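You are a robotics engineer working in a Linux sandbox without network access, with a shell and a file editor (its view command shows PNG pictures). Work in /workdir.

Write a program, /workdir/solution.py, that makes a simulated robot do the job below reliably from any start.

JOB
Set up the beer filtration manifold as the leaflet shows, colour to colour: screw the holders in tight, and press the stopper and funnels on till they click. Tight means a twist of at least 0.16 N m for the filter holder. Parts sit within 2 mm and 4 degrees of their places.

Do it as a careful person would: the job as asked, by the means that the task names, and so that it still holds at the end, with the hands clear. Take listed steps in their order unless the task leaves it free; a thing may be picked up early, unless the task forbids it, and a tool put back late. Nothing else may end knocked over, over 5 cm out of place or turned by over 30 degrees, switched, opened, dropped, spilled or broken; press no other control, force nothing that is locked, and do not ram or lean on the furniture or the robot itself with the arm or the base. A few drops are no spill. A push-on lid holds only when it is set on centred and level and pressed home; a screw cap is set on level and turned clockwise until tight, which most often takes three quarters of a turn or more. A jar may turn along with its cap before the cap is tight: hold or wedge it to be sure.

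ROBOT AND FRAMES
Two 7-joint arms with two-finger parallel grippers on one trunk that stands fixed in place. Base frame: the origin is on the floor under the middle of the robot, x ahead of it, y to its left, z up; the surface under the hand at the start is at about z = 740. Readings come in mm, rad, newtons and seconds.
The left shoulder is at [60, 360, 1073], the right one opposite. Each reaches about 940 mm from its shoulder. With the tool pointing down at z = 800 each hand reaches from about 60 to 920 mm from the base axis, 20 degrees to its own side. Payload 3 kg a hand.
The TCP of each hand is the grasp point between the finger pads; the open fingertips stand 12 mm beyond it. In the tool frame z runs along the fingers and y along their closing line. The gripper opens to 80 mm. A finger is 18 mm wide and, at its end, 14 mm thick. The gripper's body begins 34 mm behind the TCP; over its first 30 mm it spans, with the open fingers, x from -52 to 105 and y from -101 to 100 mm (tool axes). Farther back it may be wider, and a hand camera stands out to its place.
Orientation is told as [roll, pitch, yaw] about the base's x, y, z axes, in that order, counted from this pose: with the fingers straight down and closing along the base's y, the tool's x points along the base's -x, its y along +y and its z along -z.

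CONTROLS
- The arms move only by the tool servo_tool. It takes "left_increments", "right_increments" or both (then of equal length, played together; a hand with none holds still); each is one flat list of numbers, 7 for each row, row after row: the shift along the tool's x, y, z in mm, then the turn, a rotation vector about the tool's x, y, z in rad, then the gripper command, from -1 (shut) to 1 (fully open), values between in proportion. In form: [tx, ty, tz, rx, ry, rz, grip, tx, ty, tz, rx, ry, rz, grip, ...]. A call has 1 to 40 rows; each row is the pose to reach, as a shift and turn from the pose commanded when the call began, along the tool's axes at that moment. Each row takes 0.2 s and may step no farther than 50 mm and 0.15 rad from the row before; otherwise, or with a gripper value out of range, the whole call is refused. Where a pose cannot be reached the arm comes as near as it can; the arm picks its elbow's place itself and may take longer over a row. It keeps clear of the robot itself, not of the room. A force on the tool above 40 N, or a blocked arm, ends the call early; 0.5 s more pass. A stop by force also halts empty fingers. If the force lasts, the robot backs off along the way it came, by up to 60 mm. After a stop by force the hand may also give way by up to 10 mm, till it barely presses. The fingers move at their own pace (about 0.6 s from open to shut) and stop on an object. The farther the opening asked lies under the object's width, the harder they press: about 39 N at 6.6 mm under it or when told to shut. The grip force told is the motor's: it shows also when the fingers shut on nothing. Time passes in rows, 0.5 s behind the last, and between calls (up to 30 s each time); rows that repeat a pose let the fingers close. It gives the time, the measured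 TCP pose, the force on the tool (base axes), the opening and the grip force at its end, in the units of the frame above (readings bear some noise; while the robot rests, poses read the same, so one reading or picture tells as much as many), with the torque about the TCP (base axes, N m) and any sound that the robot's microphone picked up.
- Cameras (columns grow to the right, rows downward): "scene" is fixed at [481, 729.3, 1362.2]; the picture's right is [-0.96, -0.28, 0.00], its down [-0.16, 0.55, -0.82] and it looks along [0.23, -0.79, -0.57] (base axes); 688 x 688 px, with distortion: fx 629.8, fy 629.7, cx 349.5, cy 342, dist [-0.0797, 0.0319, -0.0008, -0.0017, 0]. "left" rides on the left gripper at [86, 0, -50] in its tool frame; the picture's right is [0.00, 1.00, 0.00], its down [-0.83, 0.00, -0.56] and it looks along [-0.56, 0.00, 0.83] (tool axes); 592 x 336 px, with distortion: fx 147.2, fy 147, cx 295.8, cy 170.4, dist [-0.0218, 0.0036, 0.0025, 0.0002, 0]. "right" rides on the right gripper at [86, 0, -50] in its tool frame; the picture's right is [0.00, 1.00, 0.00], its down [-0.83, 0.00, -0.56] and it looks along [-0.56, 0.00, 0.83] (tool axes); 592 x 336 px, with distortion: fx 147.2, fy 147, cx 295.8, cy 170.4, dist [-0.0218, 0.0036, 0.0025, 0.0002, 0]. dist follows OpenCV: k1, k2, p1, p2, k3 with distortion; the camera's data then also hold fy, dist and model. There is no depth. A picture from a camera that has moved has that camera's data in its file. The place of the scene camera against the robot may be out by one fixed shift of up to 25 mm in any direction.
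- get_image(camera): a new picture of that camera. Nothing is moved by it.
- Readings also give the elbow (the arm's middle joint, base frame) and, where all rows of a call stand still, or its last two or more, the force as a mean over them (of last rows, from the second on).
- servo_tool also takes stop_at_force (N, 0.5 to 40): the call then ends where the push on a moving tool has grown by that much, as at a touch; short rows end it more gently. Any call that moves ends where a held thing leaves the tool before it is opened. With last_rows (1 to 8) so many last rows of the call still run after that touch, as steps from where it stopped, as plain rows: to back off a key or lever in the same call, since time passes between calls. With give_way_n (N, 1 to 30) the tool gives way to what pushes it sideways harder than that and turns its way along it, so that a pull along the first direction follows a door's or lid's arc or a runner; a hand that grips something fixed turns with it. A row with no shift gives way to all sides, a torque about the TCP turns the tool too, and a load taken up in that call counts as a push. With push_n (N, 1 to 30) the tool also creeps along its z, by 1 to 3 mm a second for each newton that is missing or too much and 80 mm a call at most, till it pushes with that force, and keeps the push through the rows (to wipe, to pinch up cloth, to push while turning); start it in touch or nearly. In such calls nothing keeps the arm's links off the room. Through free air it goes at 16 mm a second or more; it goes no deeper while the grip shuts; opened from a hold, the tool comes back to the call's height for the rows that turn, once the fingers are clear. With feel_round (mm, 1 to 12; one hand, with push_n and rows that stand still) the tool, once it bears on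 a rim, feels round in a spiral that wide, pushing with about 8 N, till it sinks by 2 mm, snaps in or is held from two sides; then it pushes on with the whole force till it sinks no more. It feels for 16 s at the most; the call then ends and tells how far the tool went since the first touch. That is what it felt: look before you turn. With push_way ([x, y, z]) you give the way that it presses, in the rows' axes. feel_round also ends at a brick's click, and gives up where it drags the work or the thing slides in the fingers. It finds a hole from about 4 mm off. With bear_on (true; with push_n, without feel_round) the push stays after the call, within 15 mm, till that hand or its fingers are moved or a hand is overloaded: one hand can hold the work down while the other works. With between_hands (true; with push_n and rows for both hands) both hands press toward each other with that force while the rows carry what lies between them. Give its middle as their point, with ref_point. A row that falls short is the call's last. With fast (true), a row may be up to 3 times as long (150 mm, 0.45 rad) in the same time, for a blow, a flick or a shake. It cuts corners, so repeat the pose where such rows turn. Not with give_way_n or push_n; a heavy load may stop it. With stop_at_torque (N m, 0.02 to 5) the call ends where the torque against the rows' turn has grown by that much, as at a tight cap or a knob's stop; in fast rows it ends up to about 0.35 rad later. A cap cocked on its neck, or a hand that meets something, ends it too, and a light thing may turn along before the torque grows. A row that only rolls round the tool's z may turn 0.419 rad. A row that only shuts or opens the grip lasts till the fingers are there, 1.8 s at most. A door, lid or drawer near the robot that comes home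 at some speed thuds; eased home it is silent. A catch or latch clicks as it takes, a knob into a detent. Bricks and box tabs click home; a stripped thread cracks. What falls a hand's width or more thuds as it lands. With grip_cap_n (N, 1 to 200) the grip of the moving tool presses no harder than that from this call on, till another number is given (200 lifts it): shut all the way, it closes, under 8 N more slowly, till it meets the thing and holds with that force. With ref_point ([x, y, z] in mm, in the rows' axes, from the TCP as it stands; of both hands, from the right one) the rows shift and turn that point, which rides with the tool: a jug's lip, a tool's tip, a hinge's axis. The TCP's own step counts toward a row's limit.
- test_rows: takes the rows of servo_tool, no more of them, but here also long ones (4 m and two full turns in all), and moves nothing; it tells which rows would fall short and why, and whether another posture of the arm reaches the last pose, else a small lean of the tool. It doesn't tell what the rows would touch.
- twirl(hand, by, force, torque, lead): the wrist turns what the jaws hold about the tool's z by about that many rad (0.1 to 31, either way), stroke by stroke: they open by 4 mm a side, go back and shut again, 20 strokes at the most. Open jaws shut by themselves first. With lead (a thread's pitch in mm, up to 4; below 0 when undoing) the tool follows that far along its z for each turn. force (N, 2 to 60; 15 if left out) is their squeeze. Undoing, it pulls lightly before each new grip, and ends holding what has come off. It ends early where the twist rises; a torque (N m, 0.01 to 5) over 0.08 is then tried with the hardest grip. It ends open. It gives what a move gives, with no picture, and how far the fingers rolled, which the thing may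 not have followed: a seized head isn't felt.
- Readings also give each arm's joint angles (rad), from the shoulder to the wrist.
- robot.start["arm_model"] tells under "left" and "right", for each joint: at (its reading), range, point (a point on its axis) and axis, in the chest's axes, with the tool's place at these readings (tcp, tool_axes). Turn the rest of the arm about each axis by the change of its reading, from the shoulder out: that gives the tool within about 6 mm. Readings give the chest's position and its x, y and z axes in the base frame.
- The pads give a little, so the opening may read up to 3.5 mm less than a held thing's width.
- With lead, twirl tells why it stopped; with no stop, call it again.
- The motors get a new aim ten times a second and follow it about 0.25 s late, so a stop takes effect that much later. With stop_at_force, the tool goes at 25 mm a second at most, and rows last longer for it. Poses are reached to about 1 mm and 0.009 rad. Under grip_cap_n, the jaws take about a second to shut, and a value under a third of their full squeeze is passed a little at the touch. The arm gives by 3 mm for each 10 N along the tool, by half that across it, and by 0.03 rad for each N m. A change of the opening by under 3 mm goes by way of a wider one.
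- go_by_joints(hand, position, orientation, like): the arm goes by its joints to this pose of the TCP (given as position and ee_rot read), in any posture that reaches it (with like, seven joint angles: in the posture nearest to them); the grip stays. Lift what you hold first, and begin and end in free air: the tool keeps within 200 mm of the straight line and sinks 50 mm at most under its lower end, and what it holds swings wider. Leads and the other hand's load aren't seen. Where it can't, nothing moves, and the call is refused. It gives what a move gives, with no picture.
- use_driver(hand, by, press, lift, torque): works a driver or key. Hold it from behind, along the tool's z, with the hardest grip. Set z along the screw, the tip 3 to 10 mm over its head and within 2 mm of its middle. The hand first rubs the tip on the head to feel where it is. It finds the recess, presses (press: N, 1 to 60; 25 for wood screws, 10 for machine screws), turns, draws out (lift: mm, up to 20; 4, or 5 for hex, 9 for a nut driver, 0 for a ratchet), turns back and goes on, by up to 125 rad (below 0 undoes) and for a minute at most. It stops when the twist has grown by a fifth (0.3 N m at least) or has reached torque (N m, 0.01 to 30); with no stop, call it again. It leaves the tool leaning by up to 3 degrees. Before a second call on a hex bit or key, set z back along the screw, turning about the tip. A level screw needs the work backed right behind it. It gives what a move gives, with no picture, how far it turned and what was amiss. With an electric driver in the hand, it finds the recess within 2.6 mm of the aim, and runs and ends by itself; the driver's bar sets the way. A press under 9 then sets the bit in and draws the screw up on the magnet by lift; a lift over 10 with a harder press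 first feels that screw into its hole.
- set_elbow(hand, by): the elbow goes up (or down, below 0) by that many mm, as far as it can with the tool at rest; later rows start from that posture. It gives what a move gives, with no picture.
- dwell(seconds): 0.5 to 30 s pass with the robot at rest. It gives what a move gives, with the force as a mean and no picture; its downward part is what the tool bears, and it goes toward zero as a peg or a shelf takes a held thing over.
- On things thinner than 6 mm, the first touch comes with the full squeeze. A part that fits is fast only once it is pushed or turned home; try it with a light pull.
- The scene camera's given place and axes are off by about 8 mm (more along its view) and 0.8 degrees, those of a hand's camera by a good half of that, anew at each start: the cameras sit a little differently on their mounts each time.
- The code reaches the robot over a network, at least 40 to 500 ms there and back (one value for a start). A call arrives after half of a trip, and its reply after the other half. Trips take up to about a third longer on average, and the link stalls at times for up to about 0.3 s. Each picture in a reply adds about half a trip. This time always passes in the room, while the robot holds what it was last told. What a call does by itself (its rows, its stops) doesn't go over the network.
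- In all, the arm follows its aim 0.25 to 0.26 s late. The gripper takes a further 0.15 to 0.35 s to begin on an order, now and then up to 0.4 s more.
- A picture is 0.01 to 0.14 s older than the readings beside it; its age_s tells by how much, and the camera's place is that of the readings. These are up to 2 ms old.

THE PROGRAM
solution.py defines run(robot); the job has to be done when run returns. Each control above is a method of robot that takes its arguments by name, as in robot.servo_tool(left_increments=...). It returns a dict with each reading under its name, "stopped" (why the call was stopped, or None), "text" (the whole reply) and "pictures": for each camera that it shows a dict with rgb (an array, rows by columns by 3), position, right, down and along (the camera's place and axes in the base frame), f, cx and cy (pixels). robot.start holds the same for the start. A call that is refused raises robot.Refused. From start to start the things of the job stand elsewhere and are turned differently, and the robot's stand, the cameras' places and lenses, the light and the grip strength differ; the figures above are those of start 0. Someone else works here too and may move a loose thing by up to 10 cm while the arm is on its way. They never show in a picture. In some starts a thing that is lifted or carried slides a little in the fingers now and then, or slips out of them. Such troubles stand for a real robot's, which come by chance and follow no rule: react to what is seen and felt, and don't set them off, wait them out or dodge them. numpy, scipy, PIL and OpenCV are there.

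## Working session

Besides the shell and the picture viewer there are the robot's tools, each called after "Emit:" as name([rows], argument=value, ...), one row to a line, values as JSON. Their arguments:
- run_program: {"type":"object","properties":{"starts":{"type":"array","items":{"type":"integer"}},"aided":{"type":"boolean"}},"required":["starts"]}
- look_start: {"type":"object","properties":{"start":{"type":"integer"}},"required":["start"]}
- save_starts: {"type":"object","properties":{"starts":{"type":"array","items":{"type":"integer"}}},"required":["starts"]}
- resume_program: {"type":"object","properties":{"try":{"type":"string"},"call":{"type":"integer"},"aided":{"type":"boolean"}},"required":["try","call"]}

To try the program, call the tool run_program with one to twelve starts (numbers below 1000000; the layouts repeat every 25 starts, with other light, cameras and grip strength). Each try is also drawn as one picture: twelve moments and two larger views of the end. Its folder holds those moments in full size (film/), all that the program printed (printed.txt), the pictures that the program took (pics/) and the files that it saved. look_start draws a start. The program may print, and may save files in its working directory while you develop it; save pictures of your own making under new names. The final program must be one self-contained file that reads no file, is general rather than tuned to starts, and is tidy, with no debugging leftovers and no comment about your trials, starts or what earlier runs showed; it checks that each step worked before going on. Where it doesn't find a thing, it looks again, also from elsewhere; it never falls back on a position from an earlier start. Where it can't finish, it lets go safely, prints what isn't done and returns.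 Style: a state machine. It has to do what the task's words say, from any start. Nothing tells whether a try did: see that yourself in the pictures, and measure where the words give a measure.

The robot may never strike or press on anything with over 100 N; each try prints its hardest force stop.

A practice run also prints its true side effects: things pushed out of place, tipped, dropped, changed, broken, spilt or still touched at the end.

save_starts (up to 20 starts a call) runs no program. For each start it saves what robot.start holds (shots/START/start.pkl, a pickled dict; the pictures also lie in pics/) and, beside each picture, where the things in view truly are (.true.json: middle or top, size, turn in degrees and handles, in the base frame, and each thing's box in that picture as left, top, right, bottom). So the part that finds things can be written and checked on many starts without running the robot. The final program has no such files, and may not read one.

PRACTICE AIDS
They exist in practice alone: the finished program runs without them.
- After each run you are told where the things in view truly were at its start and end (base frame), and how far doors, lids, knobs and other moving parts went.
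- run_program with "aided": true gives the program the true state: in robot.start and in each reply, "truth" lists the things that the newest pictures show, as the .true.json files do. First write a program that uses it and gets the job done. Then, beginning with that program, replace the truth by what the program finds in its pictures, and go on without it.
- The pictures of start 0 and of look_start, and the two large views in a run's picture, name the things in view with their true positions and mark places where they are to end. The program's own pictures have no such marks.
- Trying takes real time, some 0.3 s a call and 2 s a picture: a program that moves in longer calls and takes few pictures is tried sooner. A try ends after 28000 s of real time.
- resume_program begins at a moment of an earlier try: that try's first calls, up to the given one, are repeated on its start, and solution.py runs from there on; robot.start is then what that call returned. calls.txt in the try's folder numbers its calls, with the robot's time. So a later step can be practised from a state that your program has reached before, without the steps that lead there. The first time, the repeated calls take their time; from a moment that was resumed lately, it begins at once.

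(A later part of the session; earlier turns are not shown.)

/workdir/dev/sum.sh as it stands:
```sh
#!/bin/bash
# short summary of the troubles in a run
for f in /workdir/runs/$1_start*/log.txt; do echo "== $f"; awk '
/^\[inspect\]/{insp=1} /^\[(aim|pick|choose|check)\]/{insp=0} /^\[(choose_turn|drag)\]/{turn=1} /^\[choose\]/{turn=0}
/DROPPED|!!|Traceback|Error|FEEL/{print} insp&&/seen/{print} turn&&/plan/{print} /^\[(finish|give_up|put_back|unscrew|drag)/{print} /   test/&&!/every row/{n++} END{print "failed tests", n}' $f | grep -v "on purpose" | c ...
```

Emit:
run_program(starts=[1,7,14,11,12,4], aided=true)

```text
start 1: the program ran to its end; ended at 2452 s after 1080 calls; force stops 1, the hardest at 40 N; side effects: none; picture: runs/040_start1/film.png
truly, at the start (base frame, mm): sintered disc middle [452.0, -185.0, 757.0], turned -88.0 degrees; gasket ring middle [382.0, -187.0, 755.0], turned -88.0 degrees; funnel lid middle [275.0, 22.0, 752.0], turned 62.0 degrees; sintered disc middle [455.0, -268.0, 757.0], turned -88.0 degrees; gasket ring middle [385.0, -271.0, 755.0], turned -88.0 degrees; funnel lid middle [293.0, -172.0, 752.0], turned 18.0 degrees; filter holder middle [471.0, 382.0, 769.0], turned -68.0 degrees; filter funnel middle [396.0, 147.0, 779.0], turned 144.0 degrees; filter holder middle [505.0, 298.0, 769.0], turned -68.0 degrees; filter funnel middle [378.0, 276.0, 779.0], turned -27.0 degrees; rubber stopper middle [411.0, -79.0, 755.0], turned -127.0 degrees; drying board middle [418.0, -228.0, 746.0], turned -88.0 degrees; socket block middle [488.0, 340.0, 752.0], turned -68.0 degrees; manifold leaflet middle [769.0, 154.0, 873.0], turned -84.0 degrees
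truly, at the end (base frame, mm): funnel lid middle [379.0, 11.0, 752.0], turned 116.0 degrees; funnel lid middle [293.0, -172.0, 752.0], turned 18.0 degrees; filter holder middle [510.0, 135.0, 817.0], turned -79.0 degrees; filter funnel middle [510.0, 135.0, 872.0], turned -114.0 degrees; filter holder middle [510.0, -55.0, 817.0], turned -111.0 degrees; filter funnel middle [510.0, -55.0, 872.0], turned -32.0 degrees; rubber stopper middle [510.0, 40.0, 813.0], turned -129.0 degrees; drying board middle [418.0, -228.0, 746.0], turned -88.0 degrees; socket block middle [488.0, 340.0, 752.0], turned -67.0 degrees; manifold leaflet middle [769.0, 154.0, 873.0], turned -84.0 degrees
lift: dropped on purpose
lift: dropped on purpose
pick: the stopper has gone
lift: dropped on purpose
lift: dropped on purpose
carry: the left arm was stopped: stopped in row 2 (left hand): the held thing left the tool; the commanded pose is now the measured one
lift: dropped on purpose
carry: the left arm can't get to its place
inspect: the red funnel can't be made out
The manifold is set up.

start 7: the program ran to its end; ended at 1877 s after 784 calls; force stops 0; side effects: none; picture: runs/040_start7/film.png
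truly, at the start (base frame, mm): sintered disc middle [627.0, -288.0, 757.0], turned -81.0 degrees; gasket ring middle [558.0, -299.0, 755.0], turned -81.0 degrees; funnel lid middle [507.0, -10.0, 752.0], turned 169.0 degrees; sintered disc middle [640.0, -371.0, 757.0], turned -81.0 degrees; gasket ring middle [571.0, -382.0, 755.0], turned -81.0 degrees; funnel lid middle [417.0, -377.0, 752.0], turned 38.0 degrees; filter holder middle [652.0, 292.0, 769.0], turned -70.0 degrees; filter funnel middle [398.0, 337.0, 779.0], turned 88.0 degrees; filter holder middle [683.0, 207.0, 769.0], turned -70.0 degrees; filter funnel middle [676.0, -24.0, 779.0], turned -104.0 degrees; rubber stopper middle [417.0, -78.0, 755.0], turned 138.0 degrees; socket block middle [667.0, 250.0, 752.0], turned -70.0 degrees; drying board middle [599.0, -335.0, 746.0], turned -81.0 degrees; manifold leaflet middle [870.0, -53.0, 873.0], turned -83.0 degrees
truly, at the end (base frame, mm): funnel lid middle [507.0, -10.0, 752.0], turned 169.0 degrees; funnel lid middle [417.0, -377.0, 752.0], turned 38.0 degrees; filter holder middle [610.0, 85.0, 817.0], turned -65.0 degrees; filter funnel middle [610.0, 85.0, 872.0], turned -169.0 degrees; filter holder middle [610.0, -105.0, 817.0], turned -92.0 degrees; filter funnel middle [610.0, -105.0, 872.0], turned -50.0 degrees; rubber stopper middle [610.0, -10.0, 813.0], turned 139.0 degrees; drying board middle [599.0, -335.0, 746.0], turned -81.0 degrees; socket block middle [667.0, 250.0, 752.0], turned -70.0 degrees
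lift: dropped on purpose
lift: dropped on purpose
inspect: the red holder can't be made out
lift: dropped on purpose
lift: dropped on purpose
carry: the left arm can't get to its place
lift: dropped on purpose
The manifold is set up.

start 14: the program ran to its end; ended at 2067 s after 966 calls; force stops 0; side effects: none; picture: runs/040_start14/film.png
truly, at the start (base frame, mm): sintered disc middle [588.0, -236.0, 757.0], turned -75.0 degrees; gasket ring middle [520.0, -254.0, 755.0], turned -75.0 degrees; funnel lid middle [417.0, -183.0, 752.0], turned 61.0 degrees; sintered disc middle [610.0, -317.0, 757.0], turned -75.0 degrees; gasket ring middle [542.0, -335.0, 755.0], turned -75.0 degrees; funnel lid middle [488.0, -17.0, 752.0], turned 2.0 degrees; filter holder middle [705.0, 350.0, 769.0], turned -82.0 degrees; filter funnel middle [421.0, 316.0, 779.0], turned -164.0 degrees; filter holder middle [717.0, 261.0, 769.0], turned -82.0 degrees; filter funnel middle [544.0, 258.0, 779.0], turned -168.0 degrees; rubber stopper middle [611.0, 357.0, 755.0], turned -175.0 degrees; manifold leaflet middle [839.0, -85.0, 873.0], turned -98.0 degrees; drying board middle [565.0, -285.0, 746.0], turned -75.0 degrees; socket block middle [711.0, 306.0, 752.0], turned -82.0 degrees
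truly, at the end (base frame, mm): sintered disc middle [610.0, -105.0, 841.0], turned -85.0 degrees; gasket ring middle [610.0, -104.0, 843.0], turned -74.0 degrees; funnel lid middle [417.0, -183.0, 752.0], turned 61.0 degrees; funnel lid middle [488.0, -17.0, 752.0], turned 2.0 degrees; filter holder middle [610.0, 85.0, 817.0], turned -71.0 degrees; filter funnel middle [610.0, 85.0, 872.0], turned -167.0 degrees; filter holder middle [610.0, -105.0, 817.0], turned 165.0 degrees; filter funnel middle [610.0, -105.0, 872.0], turned 169.0 degrees; rubber stopper middle [610.0, -10.0, 813.0], turned -171.0 degrees; drying board middle [565.0, -285.0, 746.0], turned -75.0 degrees
lift: dropped on purpose
lift: dropped on purpose
carry: the left arm was stopped: stopped in row 9 (left hand): the held thing left the tool; the commanded pose is now the measured one
carry: the left arm was stopped: stopped in row 9 (left hand): the held thing left the tool; the commanded pose is now the measured one
pick: the fingers missed the red holder
pick: the fingers met something round the stopper
lift: dropped on purpose
lift: dropped on purpose
lift: dropped on purpose
The manifold is set up.

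start 11: the program ran to its end; ended at 238 s after 132 calls; force stops 3, the hardest at 57 N; side effects: none; picture: runs/040_start11/film.png
truly, at the start (base frame, mm): sintered disc middle [740.0, -259.0, 757.0], turned -75.0 degrees; gasket ring middle [672.0, -277.0, 755.0], turned -75.0 degrees; funnel lid middle [613.0, -115.0, 752.0], turned 44.0 degrees; sintered disc middle [761.0, -340.0, 757.0], turned -75.0 degrees; gasket ring middle [693.0, -358.0, 755.0], turned -75.0 degrees; funnel lid middle [524.0, -411.0, 752.0], turned -148.0 degrees; filter holder middle [677.0, 317.0, 769.0], turned -60.0 degrees; filter funnel middle [740.0, -90.0, 779.0], turned 30.0 degrees; filter holder middle [721.0, 239.0, 769.0], turned -60.0 degrees; filter funnel middle [465.0, 339.0, 779.0], turned 83.0 degrees; rubber stopper middle [542.0, -301.0, 755.0], turned -97.0 degrees; socket block middle [699.0, 278.0, 752.0], turned -60.0 degrees; drying board middle [717.0, -308.0, 746.0], turned -75.0 degrees; air filter middle [515.0, 545.0, 769.0], turned -90.0 degrees; stirrer motor middle [630.0, 570.0, 778.0], turned -90.0 degrees
truly, at the end (base frame, mm): sintered disc middle [740.0, -259.0, 757.0], turned -75.0 degrees; funnel lid middle [613.0, -115.0, 752.0], turned 44.0 degrees; sintered disc middle [761.0, -340.0, 757.0], turned -75.0 degrees; gasket ring middle [693.0, -358.0, 755.0], turned -75.0 degrees; funnel lid middle [524.0, -411.0, 752.0], turned -148.0 degrees; filter holder middle [732.0, 526.0, 763.0], turned 55.0 degrees; filter funnel middle [740.0, -90.0, 779.0], turned 30.0 degrees; filter holder middle [722.0, 238.0, 769.0], turned -61.0 degrees; filter funnel middle [465.0, 339.0, 779.0], turned 83.0 degrees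; rubber stopper middle [542.0, -301.0, 755.0], turned -97.0 degrees; air filter middle [515.0, 545.0, 769.0], turned -90.0 degrees; air filter middle [515.0, 600.0, 769.0], turned -90.0 degrees; spacer sleeve middle [515.0, 645.0, 762.0], turned -90.0 degrees; peg board middle [515.0, 670.0, 749.0], turned -90.0 degrees; impeller middle [515.0, 705.0, 755.0], turned -90.0 degrees; stirrer motor middle [630.0, 570.0, 778.0], turned -90.0 degrees
lift: dropped on purpose
inspect: the left arm was stopped: stopped in row 16 (left hand): the force on the tool passed its limit at 57 N (the readings are from after the stop); the commanded pose is now the measured one
inspect: the left arm was stopped: stopped in row 12 (left hand): the force on the tool passed its limit at 57 N (the readings are from after the stop); the commanded pose is now the measured one
inspect: the left arm was stopped: stopped in row 17 (left hand): the force on the tool passed its limit at 45 N (the readings are from after the stop); the commanded pose is now the measured one
Not done: holder at the blue port, holder at the red port, stopper at the black port, disc at the blue port, disc at the red port, gasket at the blue port, gasket at the red port, funnel at the blue port, funnel at the red port, lid at the blue port, lid at the red port

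start 12: the program ran to its end; ended at 477 s after 241 calls; force stops 0; side effects: none; picture: runs/040_start12/film.png
truly, at the start (base frame, mm): sintered disc middle [609.0, -219.0, 757.0], turned -85.0 degrees; gasket ring middle [540.0, -224.0, 755.0], turned -85.0 degrees; funnel lid middle [372.0, -358.0, 752.0], turned 153.0 degrees; sintered disc middle [616.0, -302.0, 757.0], turned -85.0 degrees; gasket ring middle [547.0, -308.0, 755.0], turned -85.0 degrees; funnel lid middle [496.0, 83.0, 752.0], turned 126.0 degrees; filter holder middle [669.0, 403.0, 769.0], turned -98.0 degrees; filter funnel middle [561.0, 273.0, 779.0], turned 69.0 degrees; filter holder middle [657.0, 314.0, 769.0], turned -98.0 degrees; filter funnel middle [429.0, 254.0, 779.0], turned -90.0 degrees; rubber stopper middle [394.0, 38.0, 755.0], turned 114.0 degrees; drying board middle [578.0, -263.0, 746.0], turned -85.0 degrees; socket block middle [663.0, 358.0, 752.0], turned -98.0 degrees; manifold leaflet middle [809.0, -87.0, 873.0], turned -79.0 degrees
truly, at the end (base frame, mm): sintered disc middle [609.0, -219.0, 757.0], turned -85.0 degrees; gasket ring middle [540.0, -224.0, 755.0], turned -85.0 degrees; funnel lid middle [372.0, -358.0, 752.0], turned 153.0 degrees; gasket ring middle [547.0, -308.0, 755.0], turned -85.0 degrees; funnel lid middle [496.0, 83.0, 752.0], turned 126.0 degrees; filter holder middle [528.0, 621.0, 763.0], turned -153.0 degrees; filter funnel middle [561.0, 273.0, 779.0], turned 69.0 degrees; filter holder middle [657.0, 313.0, 769.0], turned -97.0 degrees; filter funnel middle [429.0, 254.0, 779.0], turned -90.0 degrees; rubber stopper middle [394.0, 38.0, 755.0], turned 114.0 degrees; air filter middle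 [415.0, 645.0, 769.0], turned -90.0 degrees; hose plug middle [356.0, -658.0, 748.0], turned 0.0 degrees; air filter middle [415.0, 700.0, 769.0], turned -90.0 degrees; stirrer motor middle [531.0, 675.0, 778.0], turned -86.0 degrees; hose plug middle [416.0, -698.0, 748.0], turned 0.0 degrees; spacer sleeve middle [415.0, 745.0, 762.0], turned -90.0 degrees
lift: dropped on purpose
pick: the hand was stopped on its way down
pick: the hand was stopped on its way down
pick: the hand was stopped on its way down
pick: the hand was stopped on its way down
pick: the hand was stopped on its way down
pick: the hand was stopped on its way down
Not done: holder at the blue port, holder at the red port, stopper at the black port, disc at the blue port, disc at the red port, gasket at the blue port, gasket at the red port, funnel at the blue port, funnel at the red port, lid at the blue port, lid at the red port

start 4: the program ran to its end; ended at 870 s after 411 calls; force stops 0; side effects: filt funnel blue on the floor; picture: runs/040_start4/film.png
truly, at the start (base frame, mm): sintered disc middle [715.0, -195.0, 757.0], turned -82.0 degrees; gasket ring middle [646.0, -205.0, 755.0], turned -82.0 degrees; funnel lid middle [522.0, -104.0, 752.0], turned 71.0 degrees; sintered disc middle [727.0, -279.0, 757.0], turned -82.0 degrees; gasket ring middle [658.0, -288.0, 755.0], turned -82.0 degrees; funnel lid middle [406.0, -165.0, 752.0], turned -112.0 degrees; filter holder middle [559.0, 302.0, 769.0], turned -122.0 degrees; filter funnel middle [673.0, 127.0, 779.0], turned -4.0 degrees; filter holder middle [511.0, 226.0, 769.0], turned -122.0 degrees; filter funnel middle [476.0, 12.0, 779.0], turned 7.0 degrees; rubber stopper middle [444.0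, -62.0, 755.0], turned -104.0 degrees; socket block middle [535.0, 264.0, 752.0], turned -122.0 degrees; drying board middle [687.0, -242.0, 746.0], turned -82.0 degrees
truly, at the end (base frame, mm): sintered disc middle [715.0, -195.0, 757.0], turned -82.0 degrees; gasket ring middle [646.0, -205.0, 755.0], turned -82.0 degrees; funnel lid middle [522.0, -104.0, 752.0], turned 71.0 degrees; sintered disc middle [727.0, -279.0, 757.0], turned -82.0 degrees; gasket ring middle [658.0, -288.0, 755.0], turned -82.0 degrees; funnel lid middle [406.0, -165.0, 752.0], turned -112.0 degrees; filter holder middle [610.0, 185.0, 817.0], turned 14.0 degrees; filter funnel middle [-79.0, 381.0, 28.0], turned 93.0 degrees; filter holder middle [560.0, 95.0, 763.0], turned -114.0 degrees; filter funnel middle [476.0, 12.0, 779.0], turned 7.0 degrees; rubber stopper middle [444.0, -62.0, 755.0], turned -104.0 degrees; hose plug middle [406.0, -608.0, 748.0], turned 0.0 degrees; hose plug middle [466.0, -648.0, 748.0], turned 0.0 degrees; air filter middle [465.0, 695.0, 769.0], turned -90.0 degrees; air filter middle [465.0, 750.0, 769.0], turned -90.0 degrees; stirrer motor middle [580.0, 720.0, 778.0], turned -90.0 degrees
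lift: dropped on purpose
lift: dropped on purpose
carry: the left arm was stopped: stopped in row 10 (left hand): the held thing left the tool; the commanded pose is now the measured one
carry: the left arm was stopped: stopped in row 15 (left hand): the held thing left the tool; the commanded pose is now the measured one
search can't go on: not found: blue funnel
Not done: holder at the red port, stopper at the black port, disc at the blue port, disc at the red port, gasket at the blue port, gasket at the red port, funnel at the blue port, funnel at the red port, lid at the blue port, lid at the red port
```

```bash
cd /workdir; dev/sum.sh 040 220 | head -150
```

```text
== /workdir/runs/040_start1/log.txt
   DROPPED blue holder 0.36 [484.7 293.3 884.7] ([505.0, 298.0, 769.0], 0)
   seen blue holder 0.58 at [404.3 328.1 765.1] [[-0.66, 0.74, 0.07]] true-d [ 17.7 -18.1] top-d 22.9 tilt 90 [422.0, 310.0, 763.0] cd [-2.4  1.   0.5]
   plan blue holder left c2.4 pick [416.5 314.4 798.8] y0.63 t0.00 place [367.  363.9 798.8] y0.63 t0.00
[drag] t205 #115 blue holder  left
   seen blue holder 0.65 at [373.3 366.4 762.8] [[-0.73, 0.68, -0.02]] true-d [ 17.7 -15.4] top-d 29.2 tilt 90 [391.0, 351.0, 763.0] cd [-1.  -0.4  0.4]
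   plan blue holder left c50.1 pick [382.8 357.4 766.7] y-0.75 t-0.50 place [412.8  37.  772.8] y-2.20 t1.10
   seen blue holder 0.83 at [415.3  41.3 786.1] [[0.0, 0.0, 1.0]] true-d [-0.3 -0.3] top-d -0.1 tilt 0 [415.0, 41.0, 763.0] cd [0.3 0.3 0.1]
   DROPPED red holder 0.60 [507.8  85.1 906.7] ([510.0, 135.0, 817.0], 0)
   seen red holder 0.68 at [436.9  84.8 774.1] [[-0.86, -0.06, 0.51]] true-d [20.1  0.2] top-d 21.9 tilt 59 [457.0, 85.0, 761.0] cd [-0.3  1.3  1.4]
   plan red holder left c20.5 pick [450.2  85.8 770.5] y0.08 t0.10 place [410.3  44.5 770.4] y-0.79 t0.10
   seen red holder 0.62 at [400.9  54.6 774.6] [[-0.59, 0.61, 0.53]] true-d [ 14.1 -14.6] top-d 20.4 tilt 59 [415.0, 40.0, 760.0] cd [-0.6  0.6  2.4]
   plan red holder left c27.8 pick [408.8  46.3 770.4] y-0.80 t-0.31 place [382.2  38.7 774. ] y-0.47 t0.71
   seen red holder 0.82 at [379.1  39.  786.1] [[0.0, 0.0, 1.0]] true-d [-0.1 -0. ] top-d -0.1 tilt 0 [379.0, 39.0, 763.0] cd [0.1 0.  0.1]
   !! Trouble the stopper has gone
   DROPPED stopper 0.11 [434.1 -20.8 885.1] ([434.0, -21.0, 755.0], 0)
   seen stopper 0.82 at [434.  -20.9 769.6] [[0.0, 0.0, 1.0]] true-d [ 0.  -0.1] top-d 0.4 tilt 0 [434.0, -21.0, 755.0] cd [-0.   0.1 -0.4]
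   DROPPED blue funnel 0.38 [438.3 141.  945.5] ([466.0, 238.0, 767.0], 91)
   seen blue funnel 0.86 at [454.5 274.1 769.9] [[-0.32, 0.95, 0.02]] true-d [ 11.5 -36.1] top-d 37.1 tilt 91 [466.0, 238.0, 767.0] cd [ 0.9 -0.9  1.9]
   plan blue funnel left c0.9 pick [464.4 244.5 809.1] y-0.16 t0.00 place [425.4 222.  809.1] y-0.16 t0.00
[drag] t1346 #602 blue funnel  left
   seen blue funnel 0.84 at [426.2 255.6 767.2] [[-0.31, 0.95, -0.01]] true-d [ 11.8 -35.6] top-d 36.8 tilt 91 [438.0, 220.0, 768.0] cd [ 0.4 -1.4 -0.3]
   plan blue funnel left c20.2 pick [431.5 239.5 771.4] y-1.25 t-0.00 place [357.9  99.9 771.4] y0.00 t0.00
   seen blue funnel 0.78 at [341.3 109.7 767.9] [[-1.0, -0.04, -0.0]] true-d [37.7  2.3] top-d 37.1 tilt 91 [379.0, 112.0, 768.0] cd [ 1.3 -0.6 -0. ]
   plan blue funnel left c34.4 pick [355.4 110.3 770.8] y-3.10 t0.79 place [377.2 100.8 803.8] y-0.31 t-0.79
   seen blue funnel 0.75 at [379.5  99.5 818.5] [[0.0, 0.0, 1.0]] true-d [0.5 0.5] top-d -0.5 tilt 0 [380.0, 100.0, 779.0] cd [-0.5 -0.5  0.5]
   !! Trouble the left arm was stopped: stopped in row 2 (left hand): the held thing left the tool; the commanded pose is now the measured one
   seen blue funnel 0.81 at [238.7  94.9 768.1] [[-1.0, -0.02, 0.0]] true-d [38.3  2.1] top-d 34.9 tilt 92 [277.0, 97.0, 767.0] cd [ 0.7 -1.5  1. ]
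   plan lid left c9.7 pick [274.   22.3 766.8] y-1.41 t0.10 place [379.4  10.1 766.8] y-0.47 t0.10
   plan lid left c9.3 pick [274.9  22.2 766.8] y-1.41 t0.10 place [379.4  10.1 766.8] y-0.47 t0.10
   plan blue funnel left c34.1 pick [252.8  95.1 770.9] y-3.13 t0.78 place [377.2 130.8 803.8] y-0.31 t-0.78
   seen blue funnel 0.76 at [379.7 129.8 818.5] [[0.0, 0.0, 1.0]] true-d [0.3 0.2] top-d -0.5 tilt 0 [380.0, 130.0, 779.0] cd [-0.3 -0.2  0.5]
   DROPPED red funnel 0.13 [393.2 237.1 944.9] ([407.0, 216.0, 768.0], 91)
   seen red funnel 0.85 at [444.3 209.  769.9] [[0.98, -0.19, 0.02]] true-d [-37.3   7. ] top-d 27.1 tilt 91 [407.0, 216.0, 768.0] cd [-1.   0.4  1. ]
   plan red funnel left c5.8 pick [427.6 212.2 773.5] y-0.19 t0.00 place [401.8 279.9 773.5] y0.00 t0.00
   seen red funnel 0.84 at [420.  292.6 769.1] [[1.0, -0.04, 0.01]] true-d [-39.    1.4] top-d 37.9 tilt 91 [381.0, 294.0, 767.0] cd [0.1 0.1 1.6]
   plan red funnel left c27.3 pick [405.6 293.1 772. ] y-0.04 t0.68 place [376.8 220.4 803.6] y-0.16 t-0.88
   !! Trouble the left arm can't get to its place
[put_back] t2030 #903 red funnel  left
   !! Trouble the red funnel can't be made out
   seen red funnel 0.00 at [343.4 288.9 803.1] [[0.4, -0.11, 0.91]] true-d [ 103.6 -198.9] top-d -6.1 tilt 91 [447.0, 90.0, 768.0] cd [-119.2  203.1   -0.3]
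   seen red funnel 0.83 at [483.6 101.  770.2] [[0.95, 0.3, 0.03]] true-d [-36.6 -11. ] top-d 26.8 tilt 91 [447.0, 90.0, 768.0] cd [-0.6 -0.6  1.1]
   plan red funnel left c9.0 pick [455.   91.5 811.4] y-0.16 t-0.30 place [430.   91.5 811.4] y-0.16 t-0.30
[drag] t2125 #942 red funnel  left
   seen red funnel 0.80 at [465.5 105.5 768.3] [[0.96, 0.3, 0.0]] true-d [-36.5 -10.5] top-d 33.7 tilt 91 [429.0, 95.0, 767.0] cd [-0.7 -1.1  1.3]
   plan red funnel right c17.8 pick [447.8 100.  772. ] y0.30 t-0.40 place [394.3 234.3 771.7] y0.79 t-0.40
   seen red funnel 0.79 at [407.3 245.5 768.6] [[0.71, 0.7, 0.01]] true-d [-27.3 -26.5] top-d 33.4 tilt 91 [380.0, 219.0, 768.0] cd [-0.6 -0.8  0.3]
   plan red funnel left c27.6 pick [397.1 235.5 771.3] y0.77 t0.78 place [377.1 220.3 803.8] y-0.16 t-0.78
   seen red funnel 0.73 at [380.8 220.5 818.6] [[0.0, 0.0, 1.0]] true-d [0.2 0.5] top-d -0.6 tilt 0 [381.0, 221.0, 779.0] cd [-0.2 -0.5  0.6]
[finish] t2439 #1076 red funnel red left
failed tests 1
== /workdir/runs/040_start11/log.txt
   DROPPED blue holder 0.10 [675.4 289.2 885.2] ([722.0, 238.0, 769.0], 0)
   !! Trouble the left arm was stopped: stopped in row 16 (left hand): the force on the tool passed its limit at 57 N (the readings are from after the stop); the commanded pose is now the measured one
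   !! Trouble the left arm was stopped: stopped in row 12 (left hand): the force on the tool passed its limit at 57 N (the readings are from after the stop); the commanded pose is now the measured one
   !! Trouble the left arm was stopped: stopped in row 17 (left hand): the force on the tool passed its limit at 45 N (the readings are from after the stop); the commanded pose is now the measured one
[give_up] t235 #131 blue holder blue left
failed tests 
== /workdir/runs/040_start12/log.txt
   DROPPED blue holder 0.19 [649.4 353.4 886. ] ([657.0, 313.0, 769.0], 0)
   seen blue holder 0.56 at [527.8 621.1 740.2] [[-0.0, -0.0, -1.0]] true-d [ 0.2 -0.1] top-d 45.8 tilt 180 [528.0, 621.0, 763.0] cd [-0.2  0.1  0.2]
   plan blue holder left c33.4 pick [530.5 622.  765. ] y0.31 t0.79 place [ 429.  -109.1  769.7] y-0.79 t-0.59
   !! Trouble the hand was stopped on its way down
   seen blue holder 0.63 at [527.2 621.3 740.3] [[-0.0, -0.0, -1.0]] true-d [ 0.8 -0.3] top-d 45.7 tilt 180 [528.0, 621.0, 763.0] cd [-0.8  0.3  0.3]
   plan blue holder left c34.0 pick [530.1 621.3 765.1] y0.00 t0.79 place [ 429.  -109.1  769.7] y-0.79 t-0.59
   !! Trouble the hand was stopped on its way down
   seen blue holder 0.67 at [528.3 621.  740. ] [[-0.0, -0.0, -1.0]] true-d [-0.3 -0. ] top-d 46.0 tilt 180 [528.0, 621.0, 763.0] cd [0.3 0.  0. ]
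   plan blue holder left c34.3 pick [530.6 622.7 764.9] y0.63 t0.79 place [ 429.  -109.1  769.7] y-0.79 t-0.59
   !! Trouble the hand was stopped on its way down
   seen blue holder 0.53 at [528.3 620.8 740.1] [[-0.0, -0.0, -1.0]] true-d [-0.3  0.2] top-d 45.9 tilt 180 [528.0, 621.0, 763.0] cd [ 0.3 -0.2  0.1]
   plan blue holder left c34.9 pick [531.  619.9 764.9] y-0.31 t0.79 place [ 429.  -109.1  769.7] y-0.79 t-0.59
   !! Trouble the hand was stopped on its way down
   seen blue holder 0.58 at [527.2 620.9 740.7] [[-0.0, -0.0, -1.0]] true-d [0.8 0.1] top-d 45.3 tilt 180 [528.0, 621.0, 763.0] cd [-0.8 -0.1  0.7]
   plan blue holder left c35.3 pick [528.8 623.2 765.5] y0.94 t0.79 place [ 429.  -109.1  769.7] y-0.79 t-0.59
   !! Trouble the hand was stopped on its way down
   seen blue holder 0.61 at [528.2 620.7 740.3] [[-0.0, -0.0, -1.0]] true-d [-0.2  0.3] top-d 45.7 tilt 180 [528.0, 621.0, 763.0] cd [ 0.2 -0.3  0.3]
   plan blue holder left c35.8 pick [530.5 619.  765.1] y-0.63 t0.79 place [ 429.  -109.1  769.7] y-0.79 t-0.59
   !! Trouble the hand was stopped on its way down
[give_up] t474 #239 blue holder  left
failed tests 
== /workdir/runs/040_start14/log.txt
   DROPPED blue holder 0.68 [638.6 169.1 884.3] ([717.0, 117.0, 763.0], 180)
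   seen blue holder 0.69 at [717.8 117.1 740.1] [[-0.0, -0.0, -1.0]] true-d [-0.8 -0.1] top-d 45.9 tilt 180 [717.0, 117.0, 763.0] cd [0.8 0.1 0.1]
   plan blue holder left c35.9 pick [716.2 117.9 765.6] y-0.47 t-0.49 place [479.8 107.6 768.9] y-1.57 t0.89
   seen blue holder 0.63 at [485.7 112.8 774.6] [[0.04, 0.85, 0.53]] true-d [ -0.7 -20.8] top-d 25.4 tilt 59 [485.0, 92.0, 760.0] cd [-0.2  1.3  2.4]
   plan blue holder left c44.9 pick [485.2 100.9 770.5] y-1.62 t-0.21 place [482.1 138.  773.8] y-0.63 t0.81
   seen blue holder 0.86 at [479.8 141.7 785.9] [[0.0, 0.0, 1.0]] true-d [0.2 0.3] top-d 0.1 tilt 0 [480.0, 142.0, 763.0] cd [-0.2 -0.3 -0.1]
   DROPPED red holder 0.13 [702.9 215.5 904.2] ([725.0, 100.0, 763.0], 180)
   seen red holder 0.73 at [723.3  99.9 740.4] [[-0.0, -0.0, -1.0]] true-d [1.7 0.1] top-d 45.6 tilt 180 [725.0, 100.0, 763.0] cd [-1.7 -0.1  0.4]
   plan red holder left c44.4 pick [722.3 100.4 766.3] y-0.47 t-0.29 place [478.  107.9 768.3] y-2.36 t1.09
   seen red holder 0.66 at [496.2  91.1 774.2] [[0.8, 0.31, 0.52]] true-d [-20.2  -7.1] top-d 18.8 tilt 59 [476.0, 84.0, 761.0] cd [ 1.8 -0.   1.3]
   plan red holder right c20.1 pick [486.   87.2 769.9] y0.37 t0.51 place [478.  138.8 774.5] y0.47 t-0.51
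   seen red holder 0.88 at [480.5 142.  786.3] [[0.0, 0.0, 1.0]] true-d [-0.5 -0. ] top-d -0.3 tilt 0 [480.0, 142.0, 763.0] cd [0.5 0.  0.3]
   !! Trouble the left arm was stopped: stopped in row 9 (left hand): the held thing left the tool; the commanded pose is now the measured one
   seen red holder 0.86 at [477.7 141.  786. ] [[0.0, 0.0, 1.0]] true-d [ 0.3 -0. ] top-d -0.0 tilt 0 [478.0, 141.0, 763.0] cd [-0.3  0.   0. ]
   !! Trouble the left arm was stopped: stopped in row 9 (left hand): the held thing left the tool; the commanded pose is now the measured one
   seen red holder 0.65 at [416.5 186.3 763.3] [[-0.79, 0.61, 0.01]] true-d [ 18.5 -14.3] top-d 31.7 tilt 90 [435.0, 172.0, 763.0] cd [-0.3  0.3  0.1]
   plan red holder left c37.1 pick [426.6 178.5 766.5] y-0.66 t-0.58 place [446.6 167.  773.2] y-0.94 t0.98
   !! Trouble the fingers missed the red holder
   seen red holder 0.64 at [416.  185.9 763.4] [[-0.81, 0.59, 0.01]] true-d [ 19.  -13.9] top-d 31.6 tilt 90 [435.0, 172.0, 763.0] cd [-0.5  0.4  0.1]
   plan red holder right c22.5 pick [427.2 177.7 767. ] y2.51 t0.27 place [448.8 173.7 770.3] y0.79 t-0.27
   seen red holder 0.57 at [458.  183.  774.7] [[0.64, 0.55, 0.53]] true-d [-14. -14.] top-d 25.3 tilt 59 [444.0, 169.0, 760.0] cd [-0.8  1.3  2.5]
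   plan red holder right c30.6 pick [449.6 175.7 770.4] y0.71 t0.40 place [477.7 138.7 774.3] y0.47 t-0.60
   seen red holder 0.88 at [481.9 140.1 786.6] [[0.0, 0.0, 1.0]] true-d [ 0.1 -0.1] top-d -0.6 tilt 0 [482.0, 140.0, 763.0] cd [-0.1  0.1  0.6]
   !! Trouble the fingers met something round the stopper
   DROPPED stopper 0.40 [611.7 245.1 904.2] ([612.0, 245.0, 755.0], 0)
   seen stopper 0.89 at [612.3 244.5 769.2] [[0.0, 0.0, 1.0]] true-d [-0.3  0.5] top-d 0.8 tilt 0 [612.0, 245.0, 755.0] cd [ 0.3 -0.5 -0.8]
   DROPPED blue funnel 0.47 [508.5 209.1 945. ] ([543.0, 260.0, 779.0], 0)
   seen blue funnel 0.84 at [435.5 301.6 768.2] [[-0.34, 0.94, 0.0]] true-d [ 12.5 -35.6] top-d 28.8 tilt 91 [448.0, 266.0, 768.0] cd [ 0.9 -1.   0.1]
   plan blue funnel left c36.7 pick [440.6 287.7 771.5] y-1.22 t-0.58 place [448.  170.2 803.2] y0.16 t0.98
   seen blue funnel 0.77 at [443.9 168.7 818.2] [[0.0, 0.0, 1.0]] true-d [0.1 0.3] top-d -0.2 tilt 0 [444.0, 169.0, 779.0] cd [-0.1 -0.3  0.2]
   DROPPED red funnel 0.29 [ 563.8  154.4 1004. ] ([610.0, 85.0, 872.0], 0)
   seen red funnel 0.84 at [488.3 246.6 768.1] [[-0.15, 0.99, 0.0]] true-d [  6.7 -37.6] top-d 30.9 tilt 91 [495.0, 209.0, 768.0] cd [-0.9 -1.   0.1]
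   plan red funnel left c34.7 pick [490.5 232.  771.4] y-1.42 t-0.58 place [517.8 259.3 803.2] y-0.16 t0.98
   seen red funnel 0.74 at [515.  258.8 818.4] [[0.0, 0.0, 1.0]] true-d [-0.   0.2] top-d -0.4 tilt 0 [515.0, 259.0, 779.0] cd [ 0.  -0.2  0.4]
[finish] t2055 #962 red funnel red left
failed tests 1
== /workdir/runs/040_start4/log.txt
   DROPPED blue holder 0.59 [589.2 231.5 884.1] ([511.0, 226.0, 769.0], 0)
   seen blue holder 0.66 at [714.2 162.7 763.8] [[1.0, 0.08, 0.02]] true-d [-23.2   0.3] top-d 31.2 tilt 90 [691.0, 163.0, 763.0] cd [ 0.3 -2.1  0.3]
   plan blue funnel left c2.6 pick [676. 126. 813.] y-0.16 t0.00 place [515.  119.9 813. ] y-0.31 t0.00
   plan blue funnel left c2.7 pick [672.7 121.3 813. ] y-0.16 t0.00 place [515.  119.9 813. ] y-0.31 t0.00
   plan blue holder left c11.5 pick [700.3 161.6 767.3] y0.08 t0.26 place [ 519.5 -214.2  770.3] y-0.79 t-0.26
   seen blue holder 0.60 at [ 519.1 -234.5  775.1] [[0.77, -0.34, 0.54]] true-d [-18.1   8.5] top-d 19.9 tilt 59 [501.0, -226.0, 760.0] cd [ 0.4 -0.7  2.6]
   plan blue holder right c24.0 pick [ 509.3 -230.2  770.4] y2.73 t-0.50 place [ 517.3 -209.8  774.5] y0.16 t0.50
   seen blue holder 0.83 at [ 514.5 -211.6  786.2] [[0.1, 0.0, 1.0]] true-d [-0.5 -0.4] top-d -0.2 tilt 0 [514.0, -212.0, 763.0] cd [-1.8  0.4  0.4]
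   FEEL ['the right tool went since the first touch: [-0.7, -0.8, -8.7]', 'stopped in row 2 (right hand): it sank and bears again, or is held from two sides; the commanded pose is now the measured one']
   DROPPED red holder 0.53 [563.4 102.6 885.5] ([560.0, 95.0, 763.0], 0)
   seen red holder 0.86 at [559.9  95.  786.4] [[0.0, 0.0, 1.0]] true-d [0.1 0. ] top-d -0.4 tilt 0 [560.0, 95.0, 763.0] cd [-0.1 -0.   0.4]
   !! Trouble the left arm was stopped: stopped in row 10 (left hand): the held thing left the tool; the commanded pose is now the measured one
   seen blue funnel 0.81 at [370.1 212.2 770.1] [[-0.87, 0.49, 0.03]] true-d [ 32.9 -18.2] top-d 37.9 tilt 91 [403.0, 194.0, 768.0] cd [ 1.1 -0.9  1. ]
   plan blue funnel left c31.6 pick [383.  204.9 773. ] y-0.51 t-0.57 place [447.9 389.8 803.3] y0.00 t0.97
   !! Trouble the left arm was stopped: stopped in row 15 (left hand): the held thing left the tool; the commanded pose is now the measured one
   !! Stuck not found: blue funnel
[give_up] t842 #410 blue funnel  right
failed tests 8
== /workdir/runs/040_start7/log.txt
   DROPPED blue holder 0.13 [646.8 264.8 885.4] ([646.0, 265.0, 787.0], 0)
   seen blue holder 0.83 at [646.  264.6 810.3] [[0.0, 0.0, 1.0]] true-d [-0.   0.4] top-d -0.3 tilt 0 [646.0, 265.0, 787.0] cd [ 0.  -0.4  0.3]
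   DROPPED red holder 0.44 [651.1  71.  906.3] ([610.0, 85.0, 817.0], 0)
   seen red holder 0.78 at [708.9  19.6 740.3] [[-0.0, -0.0, -1.0]] true-d [0.1 0.4] top-d 45.7 tilt 180 [709.0, 20.0, 763.0] cd [-0.1 -0.4  0.3]
   plan red funnel right c3.7 pick [676.  -26.1 813. ] y0.16 t0.00 place [514.4 199.8 813. ] y0.47 t0.00
   plan red funnel right c3.7 pick [674.5 -25.6 813. ] y0.16 t0.00 place [514.4 199.8 813. ] y0.47 t0.00
   plan red holder left c3.7 pick [708.9  19.6 766.3] y-0.16 t0.00 place [ 480.  -160.3  766. ] y-0.47 t0.00
   seen red holder 0.73 at [ 479.1 -160.3  740.8] [[-0.0, -0.0, -1.0]] no truth None cd None
   plan red holder right c27.4 pick [ 481.9 -159.8  765.7] y0.16 t0.79 place [ 479.1 -161.1  769.7] y0.79 t-0.59
   !! Trouble the red holder can't be made out
   seen red holder 0.02 at [ 485.7 -155.8  789.2] [[-0.05, -0.35, 0.94]] true-d [-47.7 -72.2] top-d 0.8 tilt 90 [438.0, -228.0, 763.0] cd [48.8 80.2  4.7]
   seen red holder 0.67 at [ 427.7 -248.8  763.4] [[-0.41, -0.91, 0.01]] true-d [10.3 20.8] top-d 26.6 tilt 90 [438.0, -228.0, 763.0] cd [-0.8  0.1  0.1]
   plan red holder right c41.9 pick [ 433.  -237.2  766.6] y1.14 t-0.58 place [ 448.3 -219.8  773.2] y0.16 t0.98
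```

```bash
cd /workdir; sed -n '/DROPPED/,$p' runs/040_start11/log.txt | cut -c1-250; sed -n '/\[carry\]/,$p' runs/040_start1/log.txt | grep -B14 "can't get to" | cut -c1-260;  grep -B8 -A3 "passed its limit" runs/040_start1/log.txt | cut -c1-260
```

```text
   DROPPED blue holder 0.10 [675.4 289.2 885.2] ([722.0, 238.0, 769.0], 0)
[recover] t144 #85 blue holder blue left
      #87 t147 servo l n3  p[675.4 289.2 885.2] r[0.003, -0.002, -0.031] F[ 0.3 -0.5  0. ] w8.2   
      #88 t149 servo l n6  p[674.8 289.2 905.8] r[0.003, -0.002, -0.031] F[0.4 0.5 0.4] w8.2   
[choose] t149 #88 blue holder blue left
[search] t149 #88 blue holder blue left
      #89 t151 servo l n3  p[674.6 289.7 905.8] r[0.0, -0.009, -0.031] F[ 0.5 -0.3  0.1] w80.2   
      #90 t153 servo l n10  p[711.7 318.  915.4] r[0.0, 0.005, 0.684] F[-0.6 -0.1  0.2] w80.2   
      #92 picture 20
      #93 t159 servo l n17  p[703.3 252.5 916.2] r[0.002, 0.0, -0.915] F[ 0.  -0.8 -0.3] w80.2   [-0.2, 0.5, 0.4, 1.8, -0.3, 0.9, -0.6]
      #95 picture 21
      #96 t163 servo l n11  p[641.5 292.8 915.8] r[-0.002, -0.002, -0.117] F[ 0.7 -0.5 -0.1] w80.2   [-0.2, 0.3, 0.3, 2.1, -0.1, 0.8, 0.1]
      #98 picture 22
   middle [660.04, -60.33] -0.44 [('blue holder', array([728.6, 529.4, 786.7])), ('red holder', array([720.8, 238.3, 792. ])), ('stopper', array([ 544. , -296.3,  770. ])), ('disc', array([ 740. , -252.3,  760.5])), ('disc', array([ 760. , -332.3,  7
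   cpu 3.6
[choose] t164 #98 blue holder blue left
[inspect] t164 #98 blue holder blue left
      #99 t172 servo l n17  p[727.4 535.8 845.9] r[0.005, -0.001, 1.571] F[-0.9 -0.3 -0.9] w80.2   [-0.2, 0.7, -0.1, 1.6, 0.1, 0.8, 1.3]
      #101 picture 23
      #102 t177 servo l n19  p[721.2 530.2 843. ] r[0.011, -0.01, 0.099] F[-2.9 -1.3 -0.4] w79.8 stopped in row 16 (left hand): the force on the tool passed its limit at 57 N (the readings are from after the  [-0.4, 0.7, 0.2, 1.7, -0.2, 0.8, -0.0]
   !! Trouble the left arm was stopped: stopped in row 16 (left hand): the force on the tool passed its limit at 57 N (the readings are from after the stop); the commanded pose is now the measured one
[recover] t177 #102 blue holder blue left
      #105 t181 servo l n6  p[719.8 529.8 862.9] r[0.002, -0.002, 0.091] F[-0.6 -0.8  0.5] w80.0   
[choose] t181 #105 blue holder blue left
[search] t181 #105 blue holder blue left
      #106 t184 servo l n12  p[752.  569.4 940.9] r[-0.004, -0.002, 1.051] F[-0.8  0.   0. ] w80.0   [-0.3, 0.7, 0.0, 1.4, -0.0, 1.0, 0.8]
      #108 picture 24
      #109 t189 servo l n17  p[767.3 504.6 940. ] r[-0.002, 0.0, -0.55] F[ 1.2 -0.1  0.6] w80.0   [-0.4, 0.7, 0.3, 1.4, -0.2, 1.1, -0.6]
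      #111 picture 25
   middle [660.04, -60.33] -0.44 [('blue holder', array([729.3, 527.8, 786.4])), ('red holder', array([720.8, 238.3, 792. ])), ('stopper', array([ 544. , -296.3,  770. ])), ('disc', array([ 740. , -252.3,  760.5])), ('disc', array([ 760. , -332.3,  7
   cpu 4.3
[choose] t190 #111 blue holder blue left
[inspect] t190 #111 blue holder blue left
      #112 t198 servo l n17  p[731.9 533.2 844.8] r[0.0, 0.004, 1.1] F[ 0.6 -0.4 -0.2] w80.0   [-0.2, 0.7, -0.0, 1.6, 0.0, 0.8, 0.8]
      #114 picture 26
      #115 t203 servo l n18  p[722.  529.2 843. ] r[0.017, -0.004, 0.111] F[-6.2 -1.4 -0.2] w79.5 stopped in row 12 (left hand): the force on the tool passed its limit at 57 N (the readings are from after the  [-0.4, 0.7, 0.2, 1.7, -0.2, 0.8, -0.0]
   !! Trouble the left arm was stopped: stopped in row 12 (left hand): the force on the tool passed its limit at 57 N (the readings are from after the stop); the commanded pose is now the measured one
[recover] t203 #115 blue holder blue left
      #118 t207 servo l n6  p[721.7 529.7 862.5] r[-0.002, 0.005, 0.105] F[-2.6  0.4 -1.4] w80.0   
[choose] t207 #118 blue holder blue left
[search] t207 #118 blue holder blue left
      #119 t210 servo l n12  p[753.2 567.  964.3] r[-0.005, 0.004, 1.04] F[ 0.1 -0.2 -0.4] w80.0   [-0.3, 0.6, 0.0, 1.4, -0.0, 1.1, 0.8]
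      #121 picture 27
      #122 t215 servo l n17  p[768.3 503.  964.2] r[0.007, 0.004, -0.559] F[-0.1 -0.6 -1. ] w80.0   [-0.4, 0.7, 0.3, 1.4, -0.2, 1.1, -0.7]
      #124 picture 28
   middle [660.04, -60.33] -0.44 [('blue holder', array([728.9, 528.1, 786.3])), ('red holder', array([720.8, 238.3, 792. ])), ('stopper', array([ 544. , -296.3,  770. ])), ('disc', array([ 740. , -252.3,  760.5])), ('disc', array([ 760. , -332.3,  7
   cpu 4.3
[choose] t216 #124 blue holder blue left
[inspect] t216 #124 blue holder blue left
      #125 t226 servo l n22  p[727.8 534.  844.9] r[0.005, 0.005, 1.728] F[ 0.5  0.3 -0.1] w80.0   [-0.2, 0.7, -0.1, 1.6, 0.1, 0.8, 1.4]
      #127 picture 29
      #128 t231 servo l n18  p[723.3 528.1 842.9] r[0.012, -0.009, 0.133] F[-2.8 -1.2  1.4] w79.6 stopped in row 17 (left hand): the force on the tool passed its limit at 45 N (the readings are from after the  [-0.4, 0.7, 0.2, 1.7, -0.2, 0.8, -0.0]
   !! Trouble the left arm was stopped: stopped in row 17 (left hand): the force on the tool passed its limit at 45 N (the readings are from after the stop); the commanded pose is now the measured one
[recover] t231 #128 blue holder blue left
      #131 t235 servo l n6  p[722.2 527.9 862.8] r[0.004, 0.002, 0.124] F[-0.2 -0.3 -0.1] w80.2   
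[give_up] t235 #131 blue holder blue left
      #132 t238 servo l n14  p[ 368.8  529.4 1009.3] r[0.0, 0.199, 0.003] F[ 0.8 -0.8  0.5] w80.2   [-0.6, -0.4, 0.1, 2.6, -0.0, 1.1, -0.5]
      #891 t2010 servo l n18 {'stop_at_force': 5} p[405.6 292.5 771.1] r[0.007, 0.679, -0.037] F[-0.3 -0.4 -0.8] w67.2   [-0.7, 0.6, 0.8, 2.4, -0.4, 1.1, 0.4]
      #892 t2011 servo l n1  p[405.3 293.2 771.2] r[0.0, 0.677, -0.04] F[-0.8 -1.1 -0.2] w67.2   
      #893 t2013 servo l n3 {'grip_cap_n': 200} p[405.2 293.6 771.4] r[-0.005, 0.675, -0.044] F[-0.2  0.3  0.7] w51.7   
   seen red funnel 0.13 at [420.  291.4 769.1]  true-d [-39.    2.6] top-d 37.9 tilt 91 [381.0, 294.0, 767.0] cd [ 39.   -2.6 -36.9]
[lift] t2013 #893 red funnel  left
      #894 t2015 servo l n8 {'stop_at_force': 10} p[405.8 293.5 801.9] r[-0.005, 0.676, -0.042] F[ 0.1  0.7 -0.5] w51.7   
[carry] t2015 #894 red funnel  left
      #895 t2018 servo l n13  p[405.6 292.5 925.7] r[0.002, 0.679, -0.04] F[ 0.2 -0.4  0.2] w51.7   [-0.9, 0.1, 1.1, 2.4, -0.0, 1.4, 0.2]
      #896 t2022 servo l n17  p[378.4 222.3 924. ] r[0.005, -0.826, -0.16] F[-0.4 -0.1  0. ] w51.7  ["left hand out of reach, approached as far as the arm can: row 16 (row 16: the arm would meet the robot's body; short by 3.0 mm and 0.052 rad)"] [-0.5, -0.9, 1
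      #897 t2023 servo l n1  p[378.5 222.4 924. ] r[0.007, -0.826, -0.161] F[ 0.4 -1.2 -1.1] w51.7  ["left hand out of reach, approached as far as the arm can: row 1 (row 1: the arm would meet the robot's body; short by 2.0 mm and 0.052 rad)"] 
      #898 t2024 servo l n1  p[378.5 222.4 924. ] r[0.005, -0.826, -0.161] F[ 0.5  0.  -1. ] w51.7  ["left hand out of reach, approached as far as the arm can: row 1 (row 1: the arm would meet the robot's body; short by 3.0 mm and 0.052 rad)"] 
      #899 t2025 servo l n1  p[378.5 222.4 924. ] r[0.005, -0.826, -0.161] F[ 0.2  0.7 -0.4] w51.7  ["left hand out of reach, approached as far as the arm can: row 1 (row 1: the arm would meet the robot's body; short by 3.0 mm and 0.052 rad)"] 
      #900 t2026 servo l n1  p[378.5 222.4 924. ] r[0.005, -0.826, -0.161] F[-0.6 -0.3  0.9] w51.7  ["left hand out of reach, approached as far as the arm can: row 1 (row 1: the arm would meet the robot's body; short by 3.0 mm and 0.052 rad)"] 
      #901 t2027 servo l n1  p[378.5 222.4 924. ] r[0.005, -0.826, -0.161] F[ 0.5  0.8 -0.7] w51.7  ["left hand out of reach, approached as far as the arm can: row 1 (row 1: the arm would meet the robot's body; short by 3.0 mm and 0.052 rad)"] 
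   !! Trouble the left arm can't get to its place
      #121 t225 servo l n1 {'stop_at_force': 20} p[417.1 314.9 797.3] r[0.004, 0.0, 0.628] F[-2.3  0.6  9. ] w0.0   
      #122 t227 servo l n5 {'stop_at_force': 15} p[408.6 323.4 797.4] r[-0.003, -0.004, 0.627] F[ 2.3 -1.4  7.3] w0.0   
      #123 t229 servo l n7  p[407.4 325.2 816.5] r[0.0, 0.0, 0.626] F[-1.  -0.4  0.1] w0.0   
      #124 t230 servo l n1  p[407.9 322.6 819.2] r[0.0, 0.0, 0.626] F[-0.4 -0.3  0.3] w0.0   
      #125 t231 servo l n1  p[407.7 324.7 819.2] r[0.0, 0.0, 0.626] F[ 0.  -0.4 -0.5] w0.0   
      #126 t232 servo l n1  p[407.6 324.7 819.2] r[0.0, 0.0, 0.635] F[0.4 0.1 0.5] w0.0   
      #127 t232 servo l n1  p[407.7 324.7 819.2] r[0.0, 0.0, 0.626] F[-0.1 -1.1  0.4] w0.0   
      #128 t233 servo l n1  p[406.7 324.4 819.4] r[0.0, 0.0, 0.626] F[-0.1  0.1 -0.1] w0.0   
      #129 t237 servo l n22 {'stop_at_force': 3} p[406.2 324.8 797.8] r[0.0, -0.002, 0.628] F[0.6 1.5 0.1] w5.7 stopped in row 17 (left hand): the force on the tool passed its limit at 40 N (the readings are from after the  [-0.7, 0.2, 0.6, 2.8, -0.7, 0.2, 1.2
      #130 t238 servo l n1 {'stop_at_force': 20} p[406.3 324.4 797.3] r[0.0, -0.004, 0.627] F[-1.3 -0.4  7.7] w0.1   
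      #131 t240 servo l n5 {'stop_at_force': 15} p[397.5 334.1 797.3] r[-0.002, -0.004, 0.627] F[ 1.1 -1.4  6.6] w0.2   
      #132 t242 servo l n7  p[396.4 334.4 817.2] r[0.001, -0.002, 0.627] F[0.3 0.3 0.3] w0.0   
```

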